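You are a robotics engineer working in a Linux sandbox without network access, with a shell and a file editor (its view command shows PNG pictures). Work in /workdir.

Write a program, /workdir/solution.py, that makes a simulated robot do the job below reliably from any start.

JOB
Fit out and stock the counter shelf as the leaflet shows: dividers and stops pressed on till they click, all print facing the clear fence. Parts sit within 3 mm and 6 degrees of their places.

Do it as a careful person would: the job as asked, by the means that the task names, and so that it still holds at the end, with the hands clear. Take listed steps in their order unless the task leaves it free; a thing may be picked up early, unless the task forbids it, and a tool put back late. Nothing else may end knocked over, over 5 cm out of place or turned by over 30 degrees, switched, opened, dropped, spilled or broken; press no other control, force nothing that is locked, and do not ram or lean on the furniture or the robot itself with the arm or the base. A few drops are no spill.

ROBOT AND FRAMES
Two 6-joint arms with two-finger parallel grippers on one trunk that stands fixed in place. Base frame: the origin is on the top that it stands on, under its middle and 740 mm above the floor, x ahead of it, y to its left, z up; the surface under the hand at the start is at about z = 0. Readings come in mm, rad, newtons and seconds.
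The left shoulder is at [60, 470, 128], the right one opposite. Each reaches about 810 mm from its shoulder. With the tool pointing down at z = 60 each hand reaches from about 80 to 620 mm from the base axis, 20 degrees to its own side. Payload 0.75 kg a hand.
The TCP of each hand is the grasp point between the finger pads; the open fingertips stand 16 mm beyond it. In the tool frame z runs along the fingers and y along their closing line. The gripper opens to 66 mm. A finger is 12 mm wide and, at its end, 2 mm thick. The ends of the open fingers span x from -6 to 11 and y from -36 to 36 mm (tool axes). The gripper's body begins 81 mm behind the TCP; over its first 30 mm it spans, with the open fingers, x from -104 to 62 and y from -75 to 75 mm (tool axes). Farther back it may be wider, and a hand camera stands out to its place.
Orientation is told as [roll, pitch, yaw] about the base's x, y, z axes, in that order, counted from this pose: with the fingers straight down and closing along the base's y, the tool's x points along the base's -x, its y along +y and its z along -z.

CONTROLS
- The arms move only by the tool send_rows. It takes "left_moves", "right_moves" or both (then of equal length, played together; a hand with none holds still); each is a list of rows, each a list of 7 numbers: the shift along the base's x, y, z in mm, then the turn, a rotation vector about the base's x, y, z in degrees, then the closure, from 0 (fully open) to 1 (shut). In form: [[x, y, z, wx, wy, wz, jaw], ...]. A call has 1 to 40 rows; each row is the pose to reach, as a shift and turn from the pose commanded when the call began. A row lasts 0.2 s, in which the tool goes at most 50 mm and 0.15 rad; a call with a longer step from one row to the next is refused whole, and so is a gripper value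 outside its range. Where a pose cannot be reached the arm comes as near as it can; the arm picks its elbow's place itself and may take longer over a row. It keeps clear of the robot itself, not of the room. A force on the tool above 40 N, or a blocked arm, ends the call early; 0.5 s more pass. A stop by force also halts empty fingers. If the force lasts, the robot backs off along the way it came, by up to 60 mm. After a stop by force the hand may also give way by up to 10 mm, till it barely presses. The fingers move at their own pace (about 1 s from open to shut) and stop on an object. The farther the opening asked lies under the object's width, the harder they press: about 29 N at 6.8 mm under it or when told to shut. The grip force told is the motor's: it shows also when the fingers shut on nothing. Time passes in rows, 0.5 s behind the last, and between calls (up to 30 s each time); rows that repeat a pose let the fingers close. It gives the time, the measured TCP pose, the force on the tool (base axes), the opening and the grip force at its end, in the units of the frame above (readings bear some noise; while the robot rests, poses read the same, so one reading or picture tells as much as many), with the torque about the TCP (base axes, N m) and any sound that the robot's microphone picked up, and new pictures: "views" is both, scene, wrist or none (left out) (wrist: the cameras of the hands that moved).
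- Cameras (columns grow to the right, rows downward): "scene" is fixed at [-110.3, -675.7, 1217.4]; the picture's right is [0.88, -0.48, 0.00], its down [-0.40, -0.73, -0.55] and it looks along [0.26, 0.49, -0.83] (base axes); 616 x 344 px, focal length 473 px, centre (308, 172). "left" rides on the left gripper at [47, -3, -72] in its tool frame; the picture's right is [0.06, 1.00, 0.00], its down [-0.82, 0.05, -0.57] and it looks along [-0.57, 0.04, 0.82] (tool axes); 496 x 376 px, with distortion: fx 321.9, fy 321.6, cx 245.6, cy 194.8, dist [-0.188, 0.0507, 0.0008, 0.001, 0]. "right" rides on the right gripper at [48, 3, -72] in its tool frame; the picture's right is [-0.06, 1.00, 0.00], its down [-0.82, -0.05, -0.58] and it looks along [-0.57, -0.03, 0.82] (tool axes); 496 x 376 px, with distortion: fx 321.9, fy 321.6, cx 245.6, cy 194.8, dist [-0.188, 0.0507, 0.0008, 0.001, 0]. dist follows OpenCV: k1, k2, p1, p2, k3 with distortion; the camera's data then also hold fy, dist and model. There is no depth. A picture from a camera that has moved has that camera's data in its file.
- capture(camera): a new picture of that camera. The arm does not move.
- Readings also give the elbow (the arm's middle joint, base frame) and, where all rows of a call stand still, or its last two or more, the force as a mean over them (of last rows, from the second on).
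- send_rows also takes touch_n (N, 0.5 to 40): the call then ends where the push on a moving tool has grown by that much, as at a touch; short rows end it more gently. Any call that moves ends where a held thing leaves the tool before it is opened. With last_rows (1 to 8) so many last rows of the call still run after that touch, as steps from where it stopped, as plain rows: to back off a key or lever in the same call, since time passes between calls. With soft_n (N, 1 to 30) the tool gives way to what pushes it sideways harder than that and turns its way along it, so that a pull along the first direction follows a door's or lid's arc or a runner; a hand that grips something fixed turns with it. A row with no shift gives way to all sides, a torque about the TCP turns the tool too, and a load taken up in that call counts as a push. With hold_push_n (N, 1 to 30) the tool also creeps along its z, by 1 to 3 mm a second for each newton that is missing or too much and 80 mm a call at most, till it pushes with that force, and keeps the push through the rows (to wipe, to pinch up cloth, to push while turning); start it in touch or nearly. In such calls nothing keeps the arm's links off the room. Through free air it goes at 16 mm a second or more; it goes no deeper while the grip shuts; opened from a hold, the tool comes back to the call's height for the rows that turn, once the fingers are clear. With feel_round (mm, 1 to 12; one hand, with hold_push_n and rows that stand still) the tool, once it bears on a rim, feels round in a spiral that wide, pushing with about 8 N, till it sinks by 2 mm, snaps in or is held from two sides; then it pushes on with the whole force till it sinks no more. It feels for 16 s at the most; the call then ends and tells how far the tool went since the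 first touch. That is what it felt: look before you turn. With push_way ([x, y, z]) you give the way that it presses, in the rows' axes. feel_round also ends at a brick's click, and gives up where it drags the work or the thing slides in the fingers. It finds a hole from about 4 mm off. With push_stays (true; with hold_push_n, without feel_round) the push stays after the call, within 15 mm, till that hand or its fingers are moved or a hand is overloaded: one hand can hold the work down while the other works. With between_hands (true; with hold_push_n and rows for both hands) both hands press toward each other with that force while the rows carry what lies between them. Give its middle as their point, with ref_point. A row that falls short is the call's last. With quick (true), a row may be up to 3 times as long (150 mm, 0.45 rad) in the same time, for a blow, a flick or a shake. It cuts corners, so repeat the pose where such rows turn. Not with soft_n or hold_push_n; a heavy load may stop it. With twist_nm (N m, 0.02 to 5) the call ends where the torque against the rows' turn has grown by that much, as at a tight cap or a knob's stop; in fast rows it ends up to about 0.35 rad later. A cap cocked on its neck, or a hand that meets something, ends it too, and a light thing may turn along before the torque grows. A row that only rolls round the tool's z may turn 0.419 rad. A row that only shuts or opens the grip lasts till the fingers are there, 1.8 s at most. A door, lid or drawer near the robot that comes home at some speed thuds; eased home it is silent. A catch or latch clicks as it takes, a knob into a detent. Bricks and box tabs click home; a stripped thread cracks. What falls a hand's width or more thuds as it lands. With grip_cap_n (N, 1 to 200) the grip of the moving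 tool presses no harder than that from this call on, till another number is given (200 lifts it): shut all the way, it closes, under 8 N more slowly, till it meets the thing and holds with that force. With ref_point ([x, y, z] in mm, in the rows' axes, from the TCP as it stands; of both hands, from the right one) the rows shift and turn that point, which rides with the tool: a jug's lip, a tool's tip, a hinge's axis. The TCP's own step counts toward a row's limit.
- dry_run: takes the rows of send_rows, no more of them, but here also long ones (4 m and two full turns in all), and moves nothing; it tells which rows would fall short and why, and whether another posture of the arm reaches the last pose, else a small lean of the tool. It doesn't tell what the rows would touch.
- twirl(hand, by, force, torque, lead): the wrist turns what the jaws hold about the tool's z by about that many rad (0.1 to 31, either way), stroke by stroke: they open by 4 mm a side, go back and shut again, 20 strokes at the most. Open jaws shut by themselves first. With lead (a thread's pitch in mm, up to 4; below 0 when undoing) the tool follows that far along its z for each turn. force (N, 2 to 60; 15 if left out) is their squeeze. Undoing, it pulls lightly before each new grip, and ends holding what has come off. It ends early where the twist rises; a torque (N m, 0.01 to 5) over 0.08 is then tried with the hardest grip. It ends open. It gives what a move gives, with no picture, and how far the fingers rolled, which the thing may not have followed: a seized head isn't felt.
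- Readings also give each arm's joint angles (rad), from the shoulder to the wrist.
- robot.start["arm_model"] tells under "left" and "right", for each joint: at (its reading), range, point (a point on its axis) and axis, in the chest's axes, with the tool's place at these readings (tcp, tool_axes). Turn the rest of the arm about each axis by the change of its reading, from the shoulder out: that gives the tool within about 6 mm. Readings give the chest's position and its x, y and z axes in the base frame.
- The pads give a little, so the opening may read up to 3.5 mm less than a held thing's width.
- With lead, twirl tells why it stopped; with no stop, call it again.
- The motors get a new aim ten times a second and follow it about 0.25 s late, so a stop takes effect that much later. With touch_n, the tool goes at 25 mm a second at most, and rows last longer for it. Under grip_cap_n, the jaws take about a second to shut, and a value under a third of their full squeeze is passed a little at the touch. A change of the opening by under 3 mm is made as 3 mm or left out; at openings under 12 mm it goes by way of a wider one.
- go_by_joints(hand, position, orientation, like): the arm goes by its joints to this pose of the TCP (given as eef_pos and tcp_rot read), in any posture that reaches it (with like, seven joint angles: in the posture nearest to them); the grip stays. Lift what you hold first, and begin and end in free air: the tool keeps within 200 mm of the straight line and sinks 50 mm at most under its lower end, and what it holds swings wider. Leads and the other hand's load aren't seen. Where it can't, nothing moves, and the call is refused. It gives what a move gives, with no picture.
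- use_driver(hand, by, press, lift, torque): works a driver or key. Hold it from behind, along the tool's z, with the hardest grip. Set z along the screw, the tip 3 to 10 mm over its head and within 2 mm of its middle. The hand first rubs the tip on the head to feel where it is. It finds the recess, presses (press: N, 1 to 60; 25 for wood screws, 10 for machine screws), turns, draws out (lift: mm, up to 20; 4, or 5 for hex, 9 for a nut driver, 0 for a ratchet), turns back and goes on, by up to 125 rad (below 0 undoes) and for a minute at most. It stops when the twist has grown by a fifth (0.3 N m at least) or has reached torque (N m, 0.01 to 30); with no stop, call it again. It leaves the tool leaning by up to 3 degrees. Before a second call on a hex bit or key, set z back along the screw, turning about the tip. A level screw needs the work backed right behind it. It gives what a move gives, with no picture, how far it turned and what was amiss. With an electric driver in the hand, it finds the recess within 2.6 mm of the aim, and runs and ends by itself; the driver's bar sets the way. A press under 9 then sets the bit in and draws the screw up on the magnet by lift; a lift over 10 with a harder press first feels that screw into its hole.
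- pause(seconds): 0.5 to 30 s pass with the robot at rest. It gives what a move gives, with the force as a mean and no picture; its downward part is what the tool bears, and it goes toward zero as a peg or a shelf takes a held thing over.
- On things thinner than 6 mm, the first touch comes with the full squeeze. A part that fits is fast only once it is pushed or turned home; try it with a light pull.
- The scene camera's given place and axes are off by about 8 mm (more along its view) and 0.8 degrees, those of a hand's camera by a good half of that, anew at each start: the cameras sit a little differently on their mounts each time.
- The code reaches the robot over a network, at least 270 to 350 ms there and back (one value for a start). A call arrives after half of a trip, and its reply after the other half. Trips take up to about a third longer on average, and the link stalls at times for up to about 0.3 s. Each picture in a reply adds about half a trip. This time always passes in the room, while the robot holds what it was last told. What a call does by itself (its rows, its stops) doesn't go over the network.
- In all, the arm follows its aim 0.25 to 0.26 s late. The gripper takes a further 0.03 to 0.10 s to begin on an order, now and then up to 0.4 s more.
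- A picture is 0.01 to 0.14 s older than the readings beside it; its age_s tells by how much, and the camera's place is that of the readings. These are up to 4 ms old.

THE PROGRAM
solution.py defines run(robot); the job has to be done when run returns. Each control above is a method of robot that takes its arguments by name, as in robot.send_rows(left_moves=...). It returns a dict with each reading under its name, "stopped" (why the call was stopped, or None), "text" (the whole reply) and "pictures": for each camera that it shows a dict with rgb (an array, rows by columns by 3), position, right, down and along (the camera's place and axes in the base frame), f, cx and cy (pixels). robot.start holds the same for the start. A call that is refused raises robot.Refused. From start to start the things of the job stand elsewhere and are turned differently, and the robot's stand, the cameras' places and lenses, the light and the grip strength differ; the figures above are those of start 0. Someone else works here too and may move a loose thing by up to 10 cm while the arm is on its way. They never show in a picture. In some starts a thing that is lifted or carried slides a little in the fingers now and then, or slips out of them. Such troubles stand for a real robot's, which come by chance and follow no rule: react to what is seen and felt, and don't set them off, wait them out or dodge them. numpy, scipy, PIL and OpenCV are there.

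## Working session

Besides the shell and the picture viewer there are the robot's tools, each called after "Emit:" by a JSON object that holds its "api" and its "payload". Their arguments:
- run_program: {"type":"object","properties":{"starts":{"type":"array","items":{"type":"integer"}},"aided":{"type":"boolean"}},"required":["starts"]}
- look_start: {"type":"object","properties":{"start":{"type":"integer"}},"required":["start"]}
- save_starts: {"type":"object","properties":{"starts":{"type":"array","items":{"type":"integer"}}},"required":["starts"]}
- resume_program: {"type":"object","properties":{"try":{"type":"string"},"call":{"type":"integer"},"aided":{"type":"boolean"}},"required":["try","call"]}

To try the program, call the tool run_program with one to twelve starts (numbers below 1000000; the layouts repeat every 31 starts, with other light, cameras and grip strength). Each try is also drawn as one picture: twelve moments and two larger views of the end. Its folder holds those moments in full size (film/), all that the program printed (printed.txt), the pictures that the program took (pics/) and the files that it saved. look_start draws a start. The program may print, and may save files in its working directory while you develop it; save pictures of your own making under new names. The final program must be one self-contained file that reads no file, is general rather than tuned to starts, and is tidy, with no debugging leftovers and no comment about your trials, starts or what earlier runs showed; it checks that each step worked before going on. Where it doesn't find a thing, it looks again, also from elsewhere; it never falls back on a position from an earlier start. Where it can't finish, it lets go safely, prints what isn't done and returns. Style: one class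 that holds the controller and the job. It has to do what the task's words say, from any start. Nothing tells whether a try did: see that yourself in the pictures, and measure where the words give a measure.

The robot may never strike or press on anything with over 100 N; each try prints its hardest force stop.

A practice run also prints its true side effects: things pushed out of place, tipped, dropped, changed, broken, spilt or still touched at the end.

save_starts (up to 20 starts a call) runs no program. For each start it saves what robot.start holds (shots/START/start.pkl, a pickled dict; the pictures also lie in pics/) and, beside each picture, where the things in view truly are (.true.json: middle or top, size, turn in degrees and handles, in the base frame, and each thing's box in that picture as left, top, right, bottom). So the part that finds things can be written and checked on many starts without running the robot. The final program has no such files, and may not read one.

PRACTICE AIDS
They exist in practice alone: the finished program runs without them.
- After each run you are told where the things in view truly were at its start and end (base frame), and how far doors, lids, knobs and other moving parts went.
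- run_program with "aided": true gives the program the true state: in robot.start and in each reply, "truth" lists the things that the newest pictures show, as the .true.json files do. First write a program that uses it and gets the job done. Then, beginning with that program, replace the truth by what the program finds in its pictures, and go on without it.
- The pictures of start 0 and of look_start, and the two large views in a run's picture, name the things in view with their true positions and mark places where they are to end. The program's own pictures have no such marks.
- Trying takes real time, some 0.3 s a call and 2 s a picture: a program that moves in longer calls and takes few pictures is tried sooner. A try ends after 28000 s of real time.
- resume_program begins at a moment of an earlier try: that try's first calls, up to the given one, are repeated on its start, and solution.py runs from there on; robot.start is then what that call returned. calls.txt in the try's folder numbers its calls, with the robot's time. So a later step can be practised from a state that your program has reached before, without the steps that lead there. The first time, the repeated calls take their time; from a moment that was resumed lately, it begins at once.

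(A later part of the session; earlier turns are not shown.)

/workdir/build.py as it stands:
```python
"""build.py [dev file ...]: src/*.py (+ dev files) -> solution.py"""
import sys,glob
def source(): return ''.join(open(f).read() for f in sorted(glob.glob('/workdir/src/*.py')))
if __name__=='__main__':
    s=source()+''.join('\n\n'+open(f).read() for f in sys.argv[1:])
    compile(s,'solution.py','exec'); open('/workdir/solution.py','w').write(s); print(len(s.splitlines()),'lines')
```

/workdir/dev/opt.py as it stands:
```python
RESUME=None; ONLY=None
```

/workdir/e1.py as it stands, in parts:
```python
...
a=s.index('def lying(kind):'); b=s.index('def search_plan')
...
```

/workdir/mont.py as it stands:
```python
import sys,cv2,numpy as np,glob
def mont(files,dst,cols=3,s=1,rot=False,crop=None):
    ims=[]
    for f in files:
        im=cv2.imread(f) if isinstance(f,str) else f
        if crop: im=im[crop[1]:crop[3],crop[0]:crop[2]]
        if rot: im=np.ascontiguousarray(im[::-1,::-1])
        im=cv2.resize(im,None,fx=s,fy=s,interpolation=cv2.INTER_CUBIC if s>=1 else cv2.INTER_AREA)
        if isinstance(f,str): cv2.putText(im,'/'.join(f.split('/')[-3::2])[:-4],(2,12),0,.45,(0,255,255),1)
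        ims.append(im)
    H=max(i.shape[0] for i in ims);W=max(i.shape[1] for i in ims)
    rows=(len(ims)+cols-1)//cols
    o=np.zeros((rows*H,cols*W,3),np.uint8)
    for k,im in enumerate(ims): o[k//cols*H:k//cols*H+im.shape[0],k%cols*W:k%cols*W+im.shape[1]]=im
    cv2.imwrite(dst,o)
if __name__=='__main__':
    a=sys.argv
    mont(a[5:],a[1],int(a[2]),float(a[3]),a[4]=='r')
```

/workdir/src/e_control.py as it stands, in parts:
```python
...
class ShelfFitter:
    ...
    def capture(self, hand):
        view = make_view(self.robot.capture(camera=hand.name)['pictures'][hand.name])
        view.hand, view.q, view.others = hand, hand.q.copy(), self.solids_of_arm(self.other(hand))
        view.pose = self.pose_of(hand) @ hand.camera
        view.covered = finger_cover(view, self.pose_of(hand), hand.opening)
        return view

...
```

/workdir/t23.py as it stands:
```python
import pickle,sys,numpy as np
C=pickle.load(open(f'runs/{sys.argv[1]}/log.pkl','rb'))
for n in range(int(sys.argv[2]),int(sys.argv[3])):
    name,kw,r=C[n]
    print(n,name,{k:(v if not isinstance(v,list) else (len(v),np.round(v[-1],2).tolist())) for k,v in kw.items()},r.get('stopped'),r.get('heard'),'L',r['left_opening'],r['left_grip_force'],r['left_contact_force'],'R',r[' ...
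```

```bash
cd /workdir && cat src/d_plan.py
```

```text
# ---------------------------------------------------------------- grasps

# Where each part belongs, in the shelf's frame and in the leaflet's order.
PLACES = {
    'stop': [shift(x, STUD_Y, DECK) for x in STUDS],
    'divider': [shift(x, 0, DECK) @ about('z', 90) for x in RAILS],
    'fence': [shift(0, FENCE_Y, DECK)],
    **{kind: [shift(x, PACK_Y, DECK)] for kind, x in zip(PACK_SIZES, STUDS)},
    'header': [shift(0, HEADER_Y + .4, DECK)],
}
RACKED = {'fence': shift(0, -HOLDER_SLOTS, HOLDER_FLOOR), 'header': shift(0, HOLDER_SLOTS, HOLDER_FLOOR)}
STEPS = [('stop',), ('divider',), ('fence',), tuple(PACK_SIZES), ('header',)]

# The grip (N) for the packs: two hands together must not crush one.
GRIPS = {'green': 25, 'blue': 15, 'red': 25}

# For a part that stands: the fingertips' height on it and their places along it, the tool's greatest lean,
# the play on each side as they come down, and the heights over its seat at which it arrives and enters its place.
HOLDS = {
    'stop': Record(height=22, along=(0,), lean=30, play=9, hover=40, entry=8),
    'divider': Record(height=35, along=(0, 38), lean=45, play=9, hover=40, entry=8),
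    'fence': Record(height=23.5, along=(0, 30, 55, 65, 75, 85, 95, 105), lean=40, play=6, hover=65, entry=10),
    'header': Record(height=112, along=(0, 20, 40, 60), lean=35, play=10, hover=45, entry=20),
    'green': Record(height=47, along=(0, 12, 25), lean=60, play=10.5, hover=70, entry=11),
    'blue': Record(height=68, along=(0, 8), lean=60, play=10.5, hover=70, entry=11),
    'red': Record(height=54, along=(0, 10, 18), lean=60, play=10.5, hover=70, entry=11),
}
# The tries to enter a panel: the end that goes in first, and how far to its side it is aimed.
PANEL_TRIES = [(0, 0), (1, 0), (-1, 0), (1, 1.6), (-1, -1.6), (0, 0)]
RISE = 40.0
RELEASE = 10.0
DETOUR = 8.0
HARD = 24.0
DOUBT = 5.0
PATIENCE = 12
SHELF_LEEWAY = 45.0
SPARE_TRAVEL = np.array([.008, .05, .03, .05, .04, .1])
MEETING_TRAVEL = np.array([.1, .1, .1, .1, .1, .35])


def make_grasp(tips, lean, width, play, cost, rest=np.eye(4)):
    """A grasp on a part in this rest. The fingertips lie at the pose tips over the table and close along its y."""
    tips = inverse(rest) @ tips
    return Record(pose=tips @ about('y', lean) @ DOWN @ shift(*-TIP), tips=tips[:3, 3], width=width, rest=rest,
                  opening=min(width + 2 * play, FULL_OPENING), cost=cost + (lean / 15) ** 2, square=True)


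def by_cost(options):
    return sorted(options, key=lambda option: option.cost)


def standing_grasps(kind):
    hold, (a, b, _) = HOLDS[kind], SHAPES[kind].high
    places, leans = {side * x for x in hold.along for side in (1, -1)}, range(-hold.lean, hold.lean + 1, 5)
    ways = [(yaw, 2 * b if kind in PACK_SIZES else 3.5) for yaw in (0, 180)]
    grasps = [make_grasp(about('z', yaw) @ shift(x, 0, hold.height), lean, width, hold.play, (3 * x / a) ** 2)
              for (yaw, width), x, lean in itertools.product(ways, places, leans)]
    return by_cost(grasp for grasp in grasps if clearance(grasp.pose @ GRIPPER_BODY, SHAPES[kind].solids) > 8)


def pinches(rest, points, yaw, width, heights, slants=(0,), most=40):
    """Grasps with the fingertips low at these points of a thing in this rest, which close across the yaw."""
    return by_cost(make_grasp(shift(*apply(rest, point)[:2], height + 5.5 * np.sin(np.radians(abs(lean))))
                              @ about('z', yaw) @ about('x', slant) @ way, lean, width, 9,
                              ((slant - slants[0]) / 5) ** 2 + height - heights[0] + abs(point[0]) / 40, rest)
                   for point, height, slant, way, lean
                   in itertools.product(points, heights, slants, EITHER_WAY, range(-most, most + 1, 5)))


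def fallen_grasps(kind):
    """For each way in which a part can lie and yet be taken up: its grasps."""
    if kind not in PACK_SIZES:
        rest = lying(kind)
        return {'stop': [pinches(rest, [(0, 0, 7)], 90, 32, (3.5, 8), (0, 5, -5, 10, -10))],
                'divider': [pinches(rest, [(x, 4, 5.4) for x in (0, 32, -32)], 0, 10.8, (9.5,), (7, 0), 30)],
                'fence': [pinches(rest, [(x, 0, 17) for x in (0, 40, -40, 80, -80)], 0, 34, (.5,), most=20)],
                'header': []}[kind]
    (a, b, c), middle = PACK_SIZES[kind], [SHAPES[kind].middle]
    ways = [('y', 90, 0, b, a), ('y', -90, 0, b, a), ('x', 180, 0, b, c), ('x', 90, 90, a, b), ('x', -90, 90, a, b)]
    return [pinches(lying(kind, axis, degrees), middle, yaw, width, (top - 24, top - 16), (0, 8, -8))
            for axis, degrees, yaw, width, top in ways if width < FULL_OPENING - 10]


STANDING_GRASPS = {kind: standing_grasps(kind) for kind in HOLDS}
ALL_GRASPS = {kind: [STANDING_GRASPS[kind], *fallen_grasps(kind)] for kind in HOLDS}
ALL_GRASPS['shelf'] = [pinches(np.eye(4), [(x, 0, 0) for x in RAILS], 90, 5.5, (DECK + 3,), most=25)]


def stands(T):
    return T[2, 2] > .7


def grasps_at(kind, T):
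    """The grasps for a thing that stands or lies about like this."""
    return next((grasps for grasps in ALL_GRASPS[kind] if grasps[0].rest[2, :3] @ T[2, :3] > .7), [])


def skewed_grasps(kind, T):
    """Grasps that are turned about the upright against the part's faces: good enough to move it."""
    grasps = []
    for grasp, skew in itertools.product(grasps_at(kind, T), (10, -10, 20, -20, 30, -30)):
        skewed = twisted(shift(*grasp.tips), np.r_[NOWHERE, T[2, :3] * np.radians(skew)], grasp.pose)
        opening = min(grasp.opening + abs(skew), FULL_OPENING)
        if clearance(skewed @ gripper_solids(opening), SHAPES[kind].solids) > 2:
            grasps.append(Record(**{**vars(grasp), 'pose': skewed, 'opening': opening, 'square': False,
                                    'cost': grasp.cost + (skew / 7) ** 2}))
    return by_cost(grasps)


def fit_to_insert(kind, grasp):
    """A part that has to click is pushed home only by a grasp over its middle."""
    return grasp.square and stands(grasp.rest) and (kind not in CLICKING or abs(grasp.tips[0]) < 10)


def held_grasp(grasp, in_hand):
    """The grasp as it has turned out, given the part's pose in the hand."""
    return Record(**{**vars(grasp), 'pose': inverse(in_hand), 'tips': apply(inverse(in_hand), TIP), 'cost': 0.0})


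def drawn_up(T, height):
    """The tool's pose, raised as steeply as the faces between its fingers allow."""
    return shift(*height * unit(UP - T[2, 1] * T[:3, 1])) @ T


def has_travel(arm, q, spare):
    """Whether each joint can still turn this far either way."""
    return (np.minimum(q - arm.limits[:, 0], arm.limits[:, 1] - q) >= spare).all()


def reaching_joints(arm, T, opening, solids, rise=RISE, room=2.5):
    """The joint angles at this pose if the tool can come straight down to it from that much higher, else None."""
    q = natural_joints(arm, T)
    if q is None or not has_travel(arm, q, SPARE_TRAVEL):
        return None
    lifts, fingers = np.array([drawn_up(T, z) for z in (0, rise / 2, rise)])[:, None], finger_solids(opening)
    body = arm_room(arm, GRIPPER_BODY, q, solids)
    free = (body.gap > 2 * room and body.height > 15 and clearance(lifts @ GRIPPER_BODY, solids) > 2 * room
            and lowest(T @ fingers) > -2.5 and clearance(lifts @ fingers, solids) > room)
    return q if free and solve_joints(arm, drawn_up(T, rise), q) is not None else None


def cramped(arm, q):
    """Whether the gripper comes so near the robot's body that the robot may refuse the posture."""
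    return q[2] > TIGHT_FOLD or clearance(forward(arm, q)[0] @ gripper_solids(FULL_OPENING), TRUNK) < 20


def strain(q):
    """The cost of working near the end of the shoulder's swing."""
    return max(0, (q[0] - WIDEST_SWING + .045) / .01) ** 2


def pinched(in_hand, grasp):
    """The part's pose in the hand once the shut fingers have squared and centred it."""
    way = in_hand[:3, :3] @ np.round(grasp.pose[:3, 1])
    tips = apply(in_hand, grasp.tips)
    return rigid(shift(tips[0], 0, tips[2]) @ pose(turn(np.cross(way, (0, 1, 0)))) @ shift(*-tips) @ in_hand)


def can_share(giver, taker):
    """Whether both grippers find room on the part."""
    if clearance(giver.grasp.pose @ GRIPPER_BODY, taker.grasp.pose @ GRIPPER_BODY) < 20:
        return False
    coming = [taker.grasp.pose @ shift(z=-back) @ gripper_solids(taker.grasp.opening) for back in (0, RISE)]
    return clearance(coming, giver.grasp.pose @ gripper_solids(giver.grasp.width + RELEASE)) > 5


def meeting_poses(kind, giver, taker, solids):
    """Poses in the air at which a part can pass from one hold (hand and grasp) to the other."""
    holds = (giver, taker)
    tips = (giver.grasp.tips + taker.grasp.tips) / 2
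    wrists = [apply(hold.grasp.pose, (0, 0, -200)) - tips for hold in holds]
    across = unit(wrists[0] - wrists[1]) * SIDE[giver.hand.name]
    ahead = unit(np.cross(across, wrists[0] + wrists[1]))
    upright = inverse(pose(np.c_[ahead, across, np.cross(ahead, across)], tips))
    for (x, y, z), yaw, pitch in MEETINGS:
        T = shift(x, y, z) @ about('z', yaw) @ about('y', pitch) @ upright
        if lowest(solids_of(kind, T)) < FLOOR + 12 or clearance(solids_of(kind, T), solids) < 40:
            continue
        postures = [natural_joints(hold.hand.arm, T @ hold.grasp.pose) for hold in holds]
        if all(q is not None and abs(q[3]) < 1.35 and has_travel(hold.hand.arm, q, MEETING_TRAVEL)
               and solve_joints(hold.hand.arm, T @ hold.grasp.pose @ shift(z=-2 * RISE), q) is not None
               and (room := arm_room(hold.hand.arm, gripper_solids(hold.grasp.opening), q, solids)).gap > 40
               and room.height > FLOOR for hold, q in zip(holds, postures)):
            yield T


MEETINGS = [((x, y, z), yaw, pitch) for z in (140, 190, 240, 290) for yaw in (0, 25, -25) for pitch in (0, -20)
            for x in (300, 370, 230) for y in (0, 60, -60)]


# ---------------------------------------------------------------- where to look from

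SURVEY = [(240, -30, 0), (450, -8, 0), (450, 22, 0), (240, 25, 0), (320, -15, -150), (330, 40, -70), (450, 48, 0),
          (460, 66, -70), (460, 72, 0), (430, 72, 85), (320, 50, 150), (240, 72, 35), (260, 62, 0)]
SECOND_SURVEY = [(340, -40, 50), (440, 5, 60), (340, 10, 0), (440, 35, -50), (440, 40, 130), (340, 55, 20),
                 (450, 70, 150), (340, 72, -110), (220, 45, 100), (220, 0, -90)]
SHELF_VIEWS = [(0, 42, 400), (35, 55, 330), (70, 65, 300), (130, 75, 290), (0, 70, 290), (-30, 50, 330),
               (-70, 60, 320), (-130, 75, 290)]
OUTLOOKS = list(itertools.product(range(0, 360, 20), ((70, 240), (50, 230), (32, 230), (60, 320), (40, 310), (25, 320),
                                                      (50, 420), (32, 420))))
ROUGH_VIEW = np.array([12, 12, 10, .045, .045, .05])
TRUE_VIEW = np.array([2.5, 2.5, 2.5, .008, .008, .008])
IN_HAND = np.array([4, .4, 4, .012, .08, .012])
IN_OTHER_HAND = np.array([5, 5, 5, .05, .05, .05])
PANEL_IN_HAND = np.array([10, .6, 5, .02, .12, .012])
PANEL_EDGE_ON = np.array([1, 5, 1, .05, .01, .05])
ON_TABLE = np.array([7, 7, 2, .01, .01, .08])
ON_SHELF = np.array([2.5, 2.5, .5, .01, .01, .04])
NEAR_GUESS = np.array([3, 3, 3, .03, .03, .03])
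LEAST_SCORE = .4
FINE = np.array([.5, .5, 1.5, .012, .012, .006])
FAIR = np.array([1.5, 1.5, 1.5, .03, .03, .025])
STANDING = np.array([.7, .7, 1.7, .03, .03, .015])
FREE = (50, 50, 50, .3, .3, .3)
WIDE = (24, 12, 6, 3, 2)


def spread_at(kind, T):
    """How far a thing at this pose may be from it: one that isn't flat on the table may also slant otherwise."""
    flat = max(abs(rest[2, :3] @ T[2, :3]) for rest in RESTS[kind]) > .9993 and lowest(solids_of(kind, T)) < 6
    return ON_TABLE if flat else ASKEW


def spun(kind, T, axis, degrees):
    """A box's pose after a turn about one of its own axes, with its bottom as high as before."""
    after = T @ shift(*SHAPES[kind].middle) @ about(axis, degrees) @ shift(*-SHAPES[kind].middle)
    return shift(z=lowest(solids_of(kind, T)) - lowest(solids_of(kind, after))) @ after


def nearest_alike(kind, T, before):
    """Of the poses at which a thing looks as at T, the one that can be grasped and is turned least from before."""
    poses = [T, *[spun(kind, T, axis, 180) for axis in 'xyz' if kind in (*PACK_SIZES, *PANELS)]]
    return max(poses, key=lambda each: np.trace(each[:3, :3].T @ before[:3, :3])
               + 5 * (kind in PLACES and bool(grasps_at(kind, each))))


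def look_alikes(kind, T):
    """The poses, a quarter turn from T, at which a pack has nearly the same outline."""
    sizes = PACK_SIZES.get(kind, ())
    return [spun(kind, T, axis, 90) for k, axis in enumerate('xyz') if sizes and abs(sizes[k - 1] - sizes[k - 2]) < 8]


def tipped(kind, seat, end, inset):
    """A panel's seat, tipped so that the corner at this end (1 or -1; 0 for none) is lowest and inset in its slot."""
    half = SHAPES[kind].high[0]
    return seat @ shift(end * (half - inset)) @ pose(turn((0, 5 * end / half, 0))) @ shift(-end * half)


def make_way(thing, cost=np.inf, first=None, last=None, spot=None):
    """How a thing is moved: from the first hold to the last, which may be the other hand's, or to a spot."""
    return Record(thing=thing, cost=cost, first=first, last=last, spot=spot)


def cheapest(options):
    return min(options, key=lambda option: option.cost, default=make_way(None))


def make_thing(kind, base=None, T=np.eye(4)):
    """A thing whose pose is given on its base: a hand, another thing, or None for the table."""
    return Record(kind=kind, base=base, pose=T, lost=base is None, print_known=kind not in PRINTED, home=False,
                  trail=[], searches=0)
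```

```bash
cd /workdir && sed -i "s/    print(n,name/    if name=='send_rows': print(n,name/" t23.py; python3 t23.py 051_start129 124 146; grep -n "def finger_solids" -A22 src/*.py; grep -n "^TIP" src/*.py
```

```text
124 send_rows {'right_moves': (2, [0.0, 0.0, 0.0, 0.0, 0.0, 0.0, 0.67])} None None L 31.0 27.3 [0.8, -0.8, 1.1] R 21.7 0.0 [2.0, -0.4, 0.8] [336.8, -517.8, 318.3]
125 send_rows {'right_moves': (14, [-17.78, 459.68, -142.35, 55.24, -0.65, -2.69, 0.67])} None None L 31.0 28.5 [-0.2, -0.3, 0.8] R 21.7 0.2 [0.7, -0.3, 2.2] [318.0, -57.7, 178.4]
127 send_rows {'right_moves': (3, [6.85, 18.73, -1.74, 2.16, -1.18, 0.11, 0.67])} None None L 31.0 27.7 [0.2, -0.2, 1.1] R 21.7 0.2 [-2.2, -3.0, 0.4] [323.3, -42.8, 169.1]
129 send_rows {'right_moves': (6, [0.49, 28.25, -16.26, -0.18, -1.36, -1.43, 0.67])} None None L 31.0 28.1 [-0.4, 0.3, 0.7] R 21.7 0.1 [-1.8, -3.5, 0.1] [324.7, -14.2, 152.4]
130 send_rows {'right_moves': (2, [0.0, 0.0, 0.0, 0.0, 0.0, 0.0, 1.0]), 'grip_cap_n': 200} None None L 31.0 28.2 [-0.6, 0.6, 1.8] R 15.8 27.8 [-1.3, -2.9, 0.8] [325.3, -13.6, 152.3]
131 send_rows {'right_moves': (2, [0.0, 0.0, 0.0, 0.0, 0.0, 0.0, 1.0])} None None L 31.0 28.2 [0.6, 2.1, 2.1] R 15.8 27.9 [-0.7, -3.4, -0.1] [325.4, -13.6, 152.2]
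132 send_rows {'right_moves': (2, [0.0, 0.0, 0.0, 0.0, 0.0, 0.0, 0.67])} None None L 31.0 27.9 [-0.5, 0.0, 0.8] R 21.8 0.0 [-1.3, -1.6, 0.5] [324.9, -13.0, 153.3]
133 send_rows {'right_moves': (17, [9.14, -506.48, 166.63, -55.08, 2.2, 1.97, 0.67])} None None L 31.0 27.9 [-0.7, 0.0, 0.9] R 21.8 0.0 [-0.4, 0.9, -2.1] [336.7, -515.8, 320.9]
134 send_rows {'left_moves': (3, [1.78, 66.56, 9.86, -2.45, 0.04, -0.08, 1.0])} None None L 31.0 27.9 [3.0, -2.0, -1.5] R 21.8 0.1 [-0.6, -0.5, -1.0] [336.7, -515.9, 321.3]
136 send_rows {'right_moves': (16, [-16.75, 524.56, -141.14, 50.66, 1.78, -2.72, 0.67])} None None L 31.0 28.3 [2.5, -1.5, -1.0] R 21.8 0.1 [0.6, 0.7, 1.3] [317.3, 8.8, 184.1]
138 send_rows {'right_moves': (3, [3.55, 17.01, -3.63, 1.97, -1.55, -1.42, 0.67])} None None L 31.0 28.0 [2.8, -1.9, 0.0] R 21.8 0.1 [-2.6, -3.3, 0.0] [320.6, 21.7, 173.6]
140 send_rows {'right_moves': (6, [2.49, 27.87, -16.88, -0.45, -1.59, -1.52, 0.67])} None None L 31.0 28.0 [1.7, -2.2, 0.0] R 21.8 0.0 [-3.3, -3.2, 0.4] [322.5, 49.2, 155.2]
141 send_rows {'right_moves': (2, [1.42, 0.69, 2.03, 0.35, 0.03, -0.27, 0.67])} None None L 31.0 28.5 [0.6, -2.3, 0.3] R 21.8 0.1 [-2.2, -2.9, -0.1] [324.6, 49.9, 156.0]
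142 send_rows {'right_moves': (2, [0.0, 0.0, 0.0, 0.0, 0.0, 0.0, 1.0]), 'grip_cap_n': 200} None None L 31.0 27.9 [1.9, -1.9, -0.2] R 15.8 27.4 [-1.6, -1.9, 0.5] [325.0, 50.6, 157.3]
143 send_rows {'right_moves': (2, [0.0, 0.0, 0.0, 0.0, 0.0, 0.0, 1.0])} None None L 31.0 27.9 [1.0, -1.9, -1.3] R 15.8 27.5 [-0.9, -1.3, -0.3] [325.0, 50.7, 157.3]
144 send_rows {'right_moves': (2, [0.0, 0.0, 0.0, 0.0, 0.0, 0.0, 0.67])} None None L 31.0 27.7 [1.8, -1.8, -0.2] R 21.8 0.0 [-1.3, -1.7, -0.2] [325.8, 51.1, 158.0]
145 send_rows {'right_moves': (20, [7.19, -569.78, 158.61, -52.34, 3.05, 5.07, 0.67])} None None L 31.0 28.6 [0.6, -1.1, -0.7] R 21.8 0.0 [3.0, 0.2, 2.2] [334.3, -515.7, 325.6]
src/a_geom.py:225:def finger_solids(opening):
src/a_geom.py-226-    solids, levels = [], (TIP[2], 11, 5, -2, -12, -24, -38, -74)
src/a_geom.py-227-    for z1, z0 in zip(levels, levels[1:]):
src/a_geom.py-228-        x0, x1, _, outer = finger_section(z0, opening)
src/a_geom.py-229-        inner = finger_section(z1, opening)[2]
src/a_geom.py-230-        solids += [solid(np.eye(4), (x0, inner, z0), (x1, outer, z1)), solid(np.eye(4), (x0, -outer, z0), (x1, -inner, z1))]
src/a_geom.py-231-    return np.array(solids)
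src/a_geom.py-232-
src/a_geom.py-233-
src/a_geom.py-234-def gripper_solids(opening):
src/a_geom.py-235-    return np.concatenate([GRIPPER_BODY, finger_solids(opening)])
src/a_geom.py:98:TIP = np.array([3.7, 0.0, 15.4])
```

```bash
cd /workdir && cat src/b_shapes.py; python3 - <<'E'
import cv2,glob
from mont import mont
fs=sorted(glob.glob('runs/051_start129/pics/*'))
print([f for f in fs if '/12' in f][:10])
ims=[]
for n in (49,50,53):
    im=cv2.imread(f'runs/051_start129/v{n}.jpg'); ims.append(im[30:190,200:330])
for f in ('126_right','128_right','139_right'):
    g=[x for x in fs if f in x and x.endswith('png')]
    if g: ims.append(cv2.imread(g[0])[30:190,200:330])
mont(ims,'v/a.jpg',3,3.6)
E
```

```text
# ---------------------------------------------------------------- shapes
# A shape holds its boxes and samples of its edges. Each sample is a row: point, tangent, the
# normals of its two faces, the way to its brighter side (zero if unknown) and a weight.

UP = np.array([0, 0, 1.0])
NOWHERE = np.zeros(3)


def edge(a, b, normals, spacing, bright=NOWHERE, weight=1.0):
    a, b = np.array(a, float), np.array(b, float)
    count = max(1, round(norm(b - a) / spacing))
    return [np.r_[a + (b - a) * (k + .5) / count, (b - a) / norm(b - a), normals[0], normals[1], bright, weight]
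            for k in range(count)]


def rectangle(x, y, a, b, z):
    return [(x - a, y - b, z), (x + a, y - b, z), (x + a, y + b, z), (x - a, y + b, z)]


def loft(rings, spacing, weights=1.0, lit=None):
    """Edges of the convex solid through rings of corners; lit is its 'cap' or 'band' if that is bright."""
    rings = np.array(rings, float)
    count, corners = rings.shape[:2]
    weights = np.broadcast_to(weights, count)

    def normal(*face):
        v = np.cross(face, np.roll(face, -1, 0)).sum(0)
        return v / norm(v) * np.sign(v @ (np.mean(face, 0) - rings.mean((0, 1))))

    faces = [[normal(*rings[0])] * corners]
    faces += [[normal(a[k - 1], a[k], b[k], b[k - 1]) for k in range(corners)] for a, b in zip(rings, rings[1:])]
    faces += [[normal(*rings[-1])] * corners]
    rows = []
    for r, k in itertools.product(range(count), range(corners)):
        below, above, bright = faces[r][k], faces[r + 1][k], NOWHERE
        if lit == 'cap' and r == count - 1:
            bright = -below * (1, 1, 0)
        if lit == 'band' and max(below[2], above[2]) > .7:
            bright = -below if r == 0 else -above
        rows += edge(rings[r, k - 1], rings[r, k], (below, above), spacing, bright, weights[r])
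        if r < count - 1:
            beside = faces[r + 1][(k + 1) % corners]
            if above @ beside < .5 and norm(rings[r + 1, k] - rings[r, k]) > 2.7:
                rows += edge(rings[r, k], rings[r + 1, k], (above, beside), spacing, NOWHERE, weights[r])
    return rows


def block(x, y, a, b, z0, z1, spacing, weights=1.0):
    rows = loft([rectangle(x, y, a, b, z0), rectangle(x, y, a, b, z1)], spacing, weights)
    return rows, [((x - a, y - b, z0), (x + a, y + b, z1))]


def strip(a, b, top):
    """A long, low panel. Its short ends alone tell where it is along its length, so they are sampled closely."""
    rows, boxes = block(0, 0, a, b, 0, top, 4)
    return [row for row in rows if abs(row[5]) < .9] + [row for row in block(0, 0, a, b, 0, top, 1.5)[0] if abs(row[5]) > .9], boxes


def slot(y, a, b, z0, z1, inner_a, inner_b, spacing):
    rows, boxes = block(0, y, a, b, z0, z1, spacing, (.5, 1))
    rim = np.array(rectangle(0, y, inner_a, inner_b, z1))
    for k in range(4):
        rows += edge(rim[k - 1], rim[k], (UP, UP), spacing, np.cross(rim[k] - rim[k - 1], UP))
    return rows, boxes


def peg(x, y, a, b, spacing):
    rings = [rectangle(x, y, a, b, DECK), rectangle(x, y, a, b, PEG_TOP - 2.4),
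             rectangle(x, y, a - .9, b - .9, PEG_TOP)]
    return loft(rings, spacing, (.4, .6, 1), 'cap'), [((x - a, y - b, DECK), (x + a, y + b, PEG_TOP - 2.4))]


def blade(a, z0, z1, radius, spacing, lit=None):
    """An upright plate, 3 mm thick, with rounded upper corners."""
    arc = [(a - radius * (1 - np.cos(t)), z1 - radius * (1 - np.sin(t))) for t in np.linspace(0, np.pi / 2, 5)]
    outline = [(-a, z0), (a, z0)] + arc + [(-x, z) for x, z in arc[::-1]]
    rows = loft([[(x, y, z) for x, z in outline] for y in (-1.5, 1.5)], spacing, 1.0, lit)
    return rows, [((-a, -1.5, z0), (a, 1.5, z1 - radius)), ((-a + .6 * radius, -1.5, z0), (a - .6 * radius, 1.5, z1))]


def shape_from(rows, solids):
    corners = np.vstack([apply(box, [(-1, -1, -1), (1, 1, 1)]) for box in solids] or [rows[:, :3]])
    return Record(rows=rows, points=rows[:, :3], tangents=rows[:, 3:6], normals=(rows[:, 6:9], rows[:, 9:12]),
                  bright=rows[:, 12:15], weights=rows[:, 15], solids=np.array(solids), colour=None,
                  low=corners.min(0), high=corners.max(0), middle=(corners.min(0) + corners.max(0)) / 2)


def make_shape(*pieces):
    return shape_from(np.array([row for piece in pieces for row in piece[0]]),
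                      [solid(np.eye(4), *box) for piece in pieces for box in piece[1]])


def joined(shape, part, T):
    """The shape with a part added at this pose."""
    vectors = part.rows[:, 3:15].reshape(-1, 4, 3) @ T[:3, :3].T
    rows = np.c_[apply(T, part.points), vectors.reshape(-1, 12), part.weights / 2]
    return shape_from(np.vstack([shape.rows, rows]), [*shape.solids, *T @ part.solids])


def finger_edges(opening):
    rows, back = [], (-UP, -UP)
    for side in (1, -1):
        far, near = np.array([[-1.9, side * (opening / 2 + .55), TIP[2]], [8.26, side * (opening / 2 + 1.5), TIP[2]]])
        outer, inner = np.array([5, side * 10.95, -25]), np.array([-12.55, side * 3.45, -35])
        rows += edge(near + .08 * outer, near + outer, back, 1.5, (1, 0, 0))
        rows += edge(far + .06 * inner, far + inner, back, 1.5, (0, -side, 0))
        rows += edge(far + (1.5, 0, 0), far + (9.5, 0, 0), back, 1.3, (0, -side, 0))
    return make_shape((rows, []))


# The shelf's frame: x along it, y from the fence back to the header, z up from the table.
DECK, PEG_TOP = 18.0, 26.0
RAILS = (-133.0, -24.3, 44.3, 133.0)
STUDS, STUD_Y = (-78.6, 10.0, 88.7), .8
FENCE_Y, HEADER_Y, PACK_Y = -64.1, 66.4, -32.5
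# The holder's frame: x along it, y from its fence to its header, z up from the table.
HOLDER_FLOOR, HOLDER_SLOTS = 8.0, 24.0
PACK_SIZES = {'green': (90, 45, 68), 'blue': (50, 45, 90), 'red': (70, 45, 75)}
PRINTED, CLICKING, PANELS = (*PACK_SIZES, 'header'), ('stop', 'divider'), ('fence', 'header')

SHAPES = {
    'shelf': make_shape(block(0, 0, 148.2, 78.2, 3, DECK, 5, (.3, 1)),
                        slot(FENCE_Y, 139.7, 6.4, DECK, 28, 136, 2.95, 5),
                        slot(HEADER_Y, 94.4, 6.4, DECK, 38, 90.9, 2.8, 5),
                        *[peg(x, 0, 2.85, 45, 4) for x in RAILS],
                        *[peg(x, STUD_Y, 11.8, 4.15, 3) for x in STUDS]),
    'holder': make_shape(block(0, 0, 144.8, 37.3, 0, HOLDER_FLOOR, 5, (.4, 1)),
                         block(0, -HOLDER_SLOTS, 140.5, 7, HOLDER_FLOOR, 24.4, 5),
                         block(0, HOLDER_SLOTS, 95.5, 7, HOLDER_FLOOR, 24.4, 5)),
    'stop': make_shape(block(0, 0, 16, 8.2, 0, 11, 2), blade(16, 11, 42, 8, 2)),
    'divider': make_shape(block(0, 0, 48.9, 7, 0, 10.8, 3, .7), blade(54, 10.8, 55, 12.2, 3, 'band')),
    'fence': make_shape(strip(135, 1.9, 34)),
    'header': make_shape(block(0, 0, 90, 2, 0, 135, 4)),
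    **{kind: make_shape(block(0, 0, a / 2 - .22, b / 2 - .22, 0, c - .3, 3, (.5, 1)))
       for kind, (a, b, c) in PACK_SIZES.items()},
}
# Other things' edges show through the clear fence and beside it, so its own are told by its colour.
SHAPES['fence'].colour = 'fence'


def solids_of(kind, T):
    return list(T @ SHAPES[kind].solids)


def lying(kind, axis='x', degrees=90):
    """The pose, over the origin, in which a part lies once it has tipped that far; a foot props its blade up."""
    _, foot, top = SHAPES[kind].high
    slant = np.degrees(np.arctan((foot - 1.5) / (top - 11))) * (kind in CLICKING)
    T = about(axis, degrees + slant) @ shift(*-SHAPES[kind].middle)
    return shift(z=-lowest(solids_of(kind, T))) @ T


# The poses that look different in which a thing can rest on the table; it stands in the first.
RESTS = {'shelf': [np.eye(4)], 'holder': [np.eye(4)],
         **{kind: [np.eye(4), lying(kind)] for kind in (*CLICKING, *PANELS)},
         **{kind: [np.eye(4), lying(kind), lying(kind, 'y')] for kind in PACK_SIZES}}
['runs/051_start129/pics/122_right.json', 'runs/051_start129/pics/122_right.png', 'runs/051_start129/pics/125_right.json', 'runs/051_start129/pics/125_right.png', 'runs/051_start129/pics/127_right.json', 'runs/051_start129/pics/127_right.png']
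```

View /workdir/v/a.jpg

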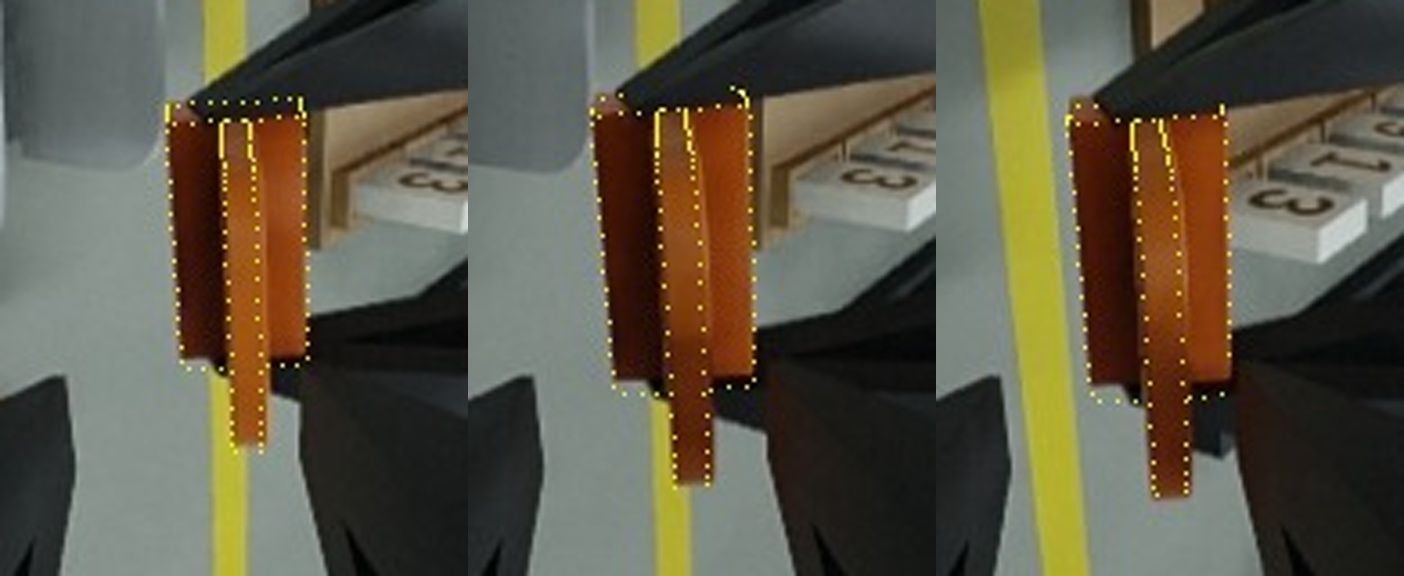

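```bash
cd /workdir && cat mk.sh && cp solution.py /tmp/sol_dev.py && cat > solution.py <<'E'
def run(robot):
    for c in ('left','right','scene'): robot.capture(camera=c)
    print({k:v for k,v in robot.start.items() if k not in('pictures','arm_model','text')})
E
python3 t23.py 051_start129 124 270 | grep grip_cap | cut -c100-260
```

```text
#!/bin/bash
# mk.sh [RESUME tuple] [ONLY tuple]
cd /workdir; echo "RESUME=${1:-None}; ONLY=${2:-None}" > dev/opt.py; python3 build.py dev/log.py dev/opt.py dev/main.py $3
e L 31.0 28.2 [-0.6, 0.6, 1.8] R 15.8 27.8 [-1.3, -2.9, 0.8] [325.3, -13.6, 152.3]
e L 31.0 27.9 [1.9, -1.9, -0.2] R 15.8 27.4 [-1.6, -1.9, 0.5] [325.0, 50.6, 157.3]
e L 31.0 28.0 [-1.0, 5.1, 0.5] R 15.9 28.6 [-2.6, -5.0, 0.8] [322.3, -67.2, 143.8]
e L 31.0 27.9 [2.3, -1.9, -1.5] R 15.8 27.6 [-2.2, -1.8, 1.5] [390.6, -6.5, 153.1]
e L 31.0 27.8 [2.6, -1.6, -1.2] R 15.8 27.7 [-1.4, -2.9, 0.9] [388.2, 48.9, 151.9]
e L 31.0 28.2 [0.2, 0.9, 0.1] R 15.8 28.4 [-1.3, -0.9, -0.1] [392.7, -70.0, 148.5]
e L 31.1 27.8 [1.4, -0.3, -0.8] R 15.9 28.0 [-0.7, -3.3, 0.6] [252.6, -4.4, 154.7]
e L 31.0 28.2 [1.4, -1.1, -0.4] R 15.9 28.0 [-0.9, -3.6, 0.1] [250.3, 51.9, 149.4]
e L 31.0 28.1 [-1.3, 0.6, -0.2] R 15.8 28.0 [2.8, 5.1, 0.9] [317.2, 48.9, 147.5]
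e L 31.0 28.0 [0.1, 1.8, 0.2] R 15.6 28.1 [-2.3, -1.4, -0.2] [388.7, -10.7, 148.9]
e L 31.0 28.0 [2.2, -2.1, 0.7] R 15.8 28.0 [-1.1, -1.2, 1.2] [383.5, 45.8, 158.0]
e L 31.0 28.0 [-1.6, 3.3, -0.4] R 15.9 27.5 [-3.3, -5.9, -0.2] [393.2, -3.7, 148.4]
```

Emit:
{"api": "resume_program", "payload": {"try": "051_start129", "call": 131, "aided": true}}

```text
start 129: the program ran to its end; ended at 286 s after 3 calls; force stops 0; side effects: ln stop0 is still touched; picture: runs/052_start129/film.png
truly, at the start (base frame, mm): counter shelf middle [217.0, -178.0, 19.0], turned -144.0 degrees; front fence middle [428.0, -311.0, 25.0], turned -92.0 degrees; header board middle [476.0, -313.0, 76.0], turned -92.0 degrees; dish bar pack middle [341.0, -405.0, 34.0], turned 71.0 degrees; freshener pack middle [201.0, -405.0, 45.0], turned 14.0 degrees; rose soap pack middle [337.0, -614.0, 38.0], turned -142.0 degrees; lane divider middle [294.0, 8.0, 28.0], turned -88.0 degrees; lane divider middle [286.0, 48.0, 28.0], turned -96.0 degrees; lane divider middle [282.0, 102.0, 28.0], turned -92.0 degrees; lane divider middle [228.0, 145.0, 28.0], turned -104.0 degrees; back stop middle [426.0, 180.0, 6.0], turned -30.0 degrees; back stop middle [437.0, -95.0, 6.0], turned 40.0 degrees; back stop middle [423.0, 78.0, 6.0], turned -90.0 degrees; panel holder middle [452.0, -312.0, 13.0], turned -92.0 degrees; figure three tile middle [395.0, 293.0, 35.0], turned -90.0 degrees; figure one tile middle [395.0, 341.0, 35.0], turned -90.0 degrees
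truly, at the end (base frame, mm): counter shelf middle [217.0, -178.0, 19.0], turned -144.0 degrees; front fence middle [428.0, -311.0, 25.0], turned -92.0 degrees; header board middle [476.0, -313.0, 76.0], turned -92.0 degrees; dish bar pack middle [341.0, -405.0, 34.0], turned 71.0 degrees; freshener pack middle [201.0, -405.0, 45.0], turned 14.0 degrees; rose soap pack middle [337.0, -614.0, 38.0], turned -142.0 degrees; lane divider middle [294.0, 8.0, 28.0], turned -88.0 degrees; lane divider middle [286.0, 48.0, 28.0], turned -96.0 degrees; lane divider middle [282.0, 102.0, 28.0], turned -92.0 degrees; lane divider middle [228.0, 145.0, 28.0], turned -104.0 degrees; back stop middle [306.0, -10.0, 146.0], turned 0.0 degrees; back stop middle [437.0, -95.0, 6.0], turned 40.0 degrees; back stop middle [423.0, 78.0, 6.0], turned -90.0 degrees; figure three tile middle [395.0, 293.0, 35.0], turned -90.0 degrees; counter shelf leaflet middle [647.0, -131.0, 133.0], turned -88.0 degrees; panel holder middle [452.0, -312.0, 13.0], turned -92.0 degrees
.0, 1.878, 1.333, 0.548, -0.037], 'right_elbow': [141.1, -378.1, 407.9], "right joints allow a turn about the tool's z of": [2.967, -2.967], 'chest position': [-0.2, 0.0, 127.9], 'chest axes': [[1.0, 0.0, 0.0], [0.0, 1.0, 0.0], [0.0, 0.0, 1.0]], 'truth': [{'name': 'counter shelf', 'centre': [217.0, -178.0, 19.0], 'size': [296.0, 156.0, 38.0], 'yaw': -144.0, 'tilt': 0, 'foot_top_z': [0.0, 38.0]}, {'name': 'front fence', 'centre': [428.0, -311.0, 25.0], 'size': [270.0, 4.0, 34.0], 'yaw': -92.0, 'tilt': 0, 'foot_top_z': [8.0, 42.0]}, {'name': 'header board', 'centre': [476.0, -313.0, 76.0], 'size': [180.0, 4.0, 135.0], 'yaw': -92.0, 'tilt': 0, 'foot_top_z': [8.0, 143.0]}, {'name': 'dish bar pack', 'centre': [341.0, -405.0,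 34.0], 'size': [90.0, 45.0, 68.0], 'yaw': 71.0, 'tilt': 0, 'foot_top_z': [0.0, 68.0]}, {'name': 'freshener pack', 'centre': [201.0, -405.0, 45.0], 'size': [50.0, 45.0, 90.0], 'yaw': 14.0, 'tilt': 0, 'foot_top_z': [0.0, 90.0]}, {'name': 'rose soap pack', 'centre': [337.0, -614.0, 38.0], 'size': [70.0, 45.0, 75.0], 'yaw': -142.0, 'tilt': 0, 'foot_top_z': [0.0, 75.0]}, {'name': 'lane divider', 'centre': [294.0, 8.0, 28.0], 'size': [14.0, 108.0, 55.0], 'yaw': -88.0, 'tilt': 0, 'foot_top_z': [0.0, 55.0]}, {'name': 'lane divider', 'centre': [286.0, 48.0, 28.0], 'size': [14.0, 108.0, 55.0], 'yaw': -96.0, 'tilt': 0, 'foot_top_z': [0.0, 55.0]}, {'name': 'lane divider', 'centre': [282.0, 102.0, 28.0], 'size': [14.0, 108.0, 55.0], 'yaw': -92.0, 'tilt': 0, 'foot_top_z': [0.0, 55.0]}, {'name': 'lane divider', 'centre': [228.0, 145.0, 28.0], 'size': [14.0, 108.0, 55.0], 'yaw': -104.0, 'tilt': 0, 'foot_top_z': [0.0, 55.0]}, {'name': 'back stop', 'centre': [306.0, -10.0, 146.0], 'size': [32.0, 17.0, 42.0], 'yaw': 0.0, 'tilt': 56, 'foot_top_z': [127.0, 165.0]}, {'name': 'back stop', 'centre': [437.0, -95.0, 6.0], 'size': [32.0, 17.0, 42.0], 'yaw': 40.0, 'tilt': 101, 'foot_top_z': [-6.0, 18.0]}, {'name': 'back stop', 'centre': [423.0, 78.0, 6.0], 'size': [32.0, 17.0, 42.0], 'yaw': -90.0, 'tilt': 101, 'foot_top_z': [-6.0, 18.0]}, {'name': 'figure three tile', 'centre': [395.0, 293.0, 35.0], 'size': [34.0, 12.0, 53.0], 'yaw': -90.0, 'tilt': 0, 'foot_top_z': [8.0, 61.0]}, {'name': 'counter shelf leaflet', 'centre': [647.0, -131.0, 133.0], 'size': [420.0, 193.0, 265.0], 'yaw': -88.0, 'tilt': 0, 'foot_top_z': [0.0, 265.0]}, {'name': 'panel holder', 'centre': [452.0, -312.0, 13.0], 'size': [290.0, 75.0, 25.0], 'yaw': -92.0, 'tilt': 0, 'foot_top_z': [0.0, 25.0]}]}
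```

```bash
cd /workdir && cp /tmp/sol_dev.py solution.py; ls runs/052_start129/pics runs/052_start129/film; python3 mont.py v/a.jpg 2 1.5 0 runs/052_start129/pics/*left.png runs/052_start129/pics/*right.png
```

```text
runs/052_start129/film:
00_0s.png
01_20s.png
02_39s.png
03_60s.png
04_81s.png
05_101s.png
06_123s.png
07_153s.png
08_191s.png
09_231s.png
10_271s.png
11_286s.png

runs/052_start129/pics:
163_left.json
163_left.png
164_right.json
164_right.png
166_scene.json
166_scene.png
```

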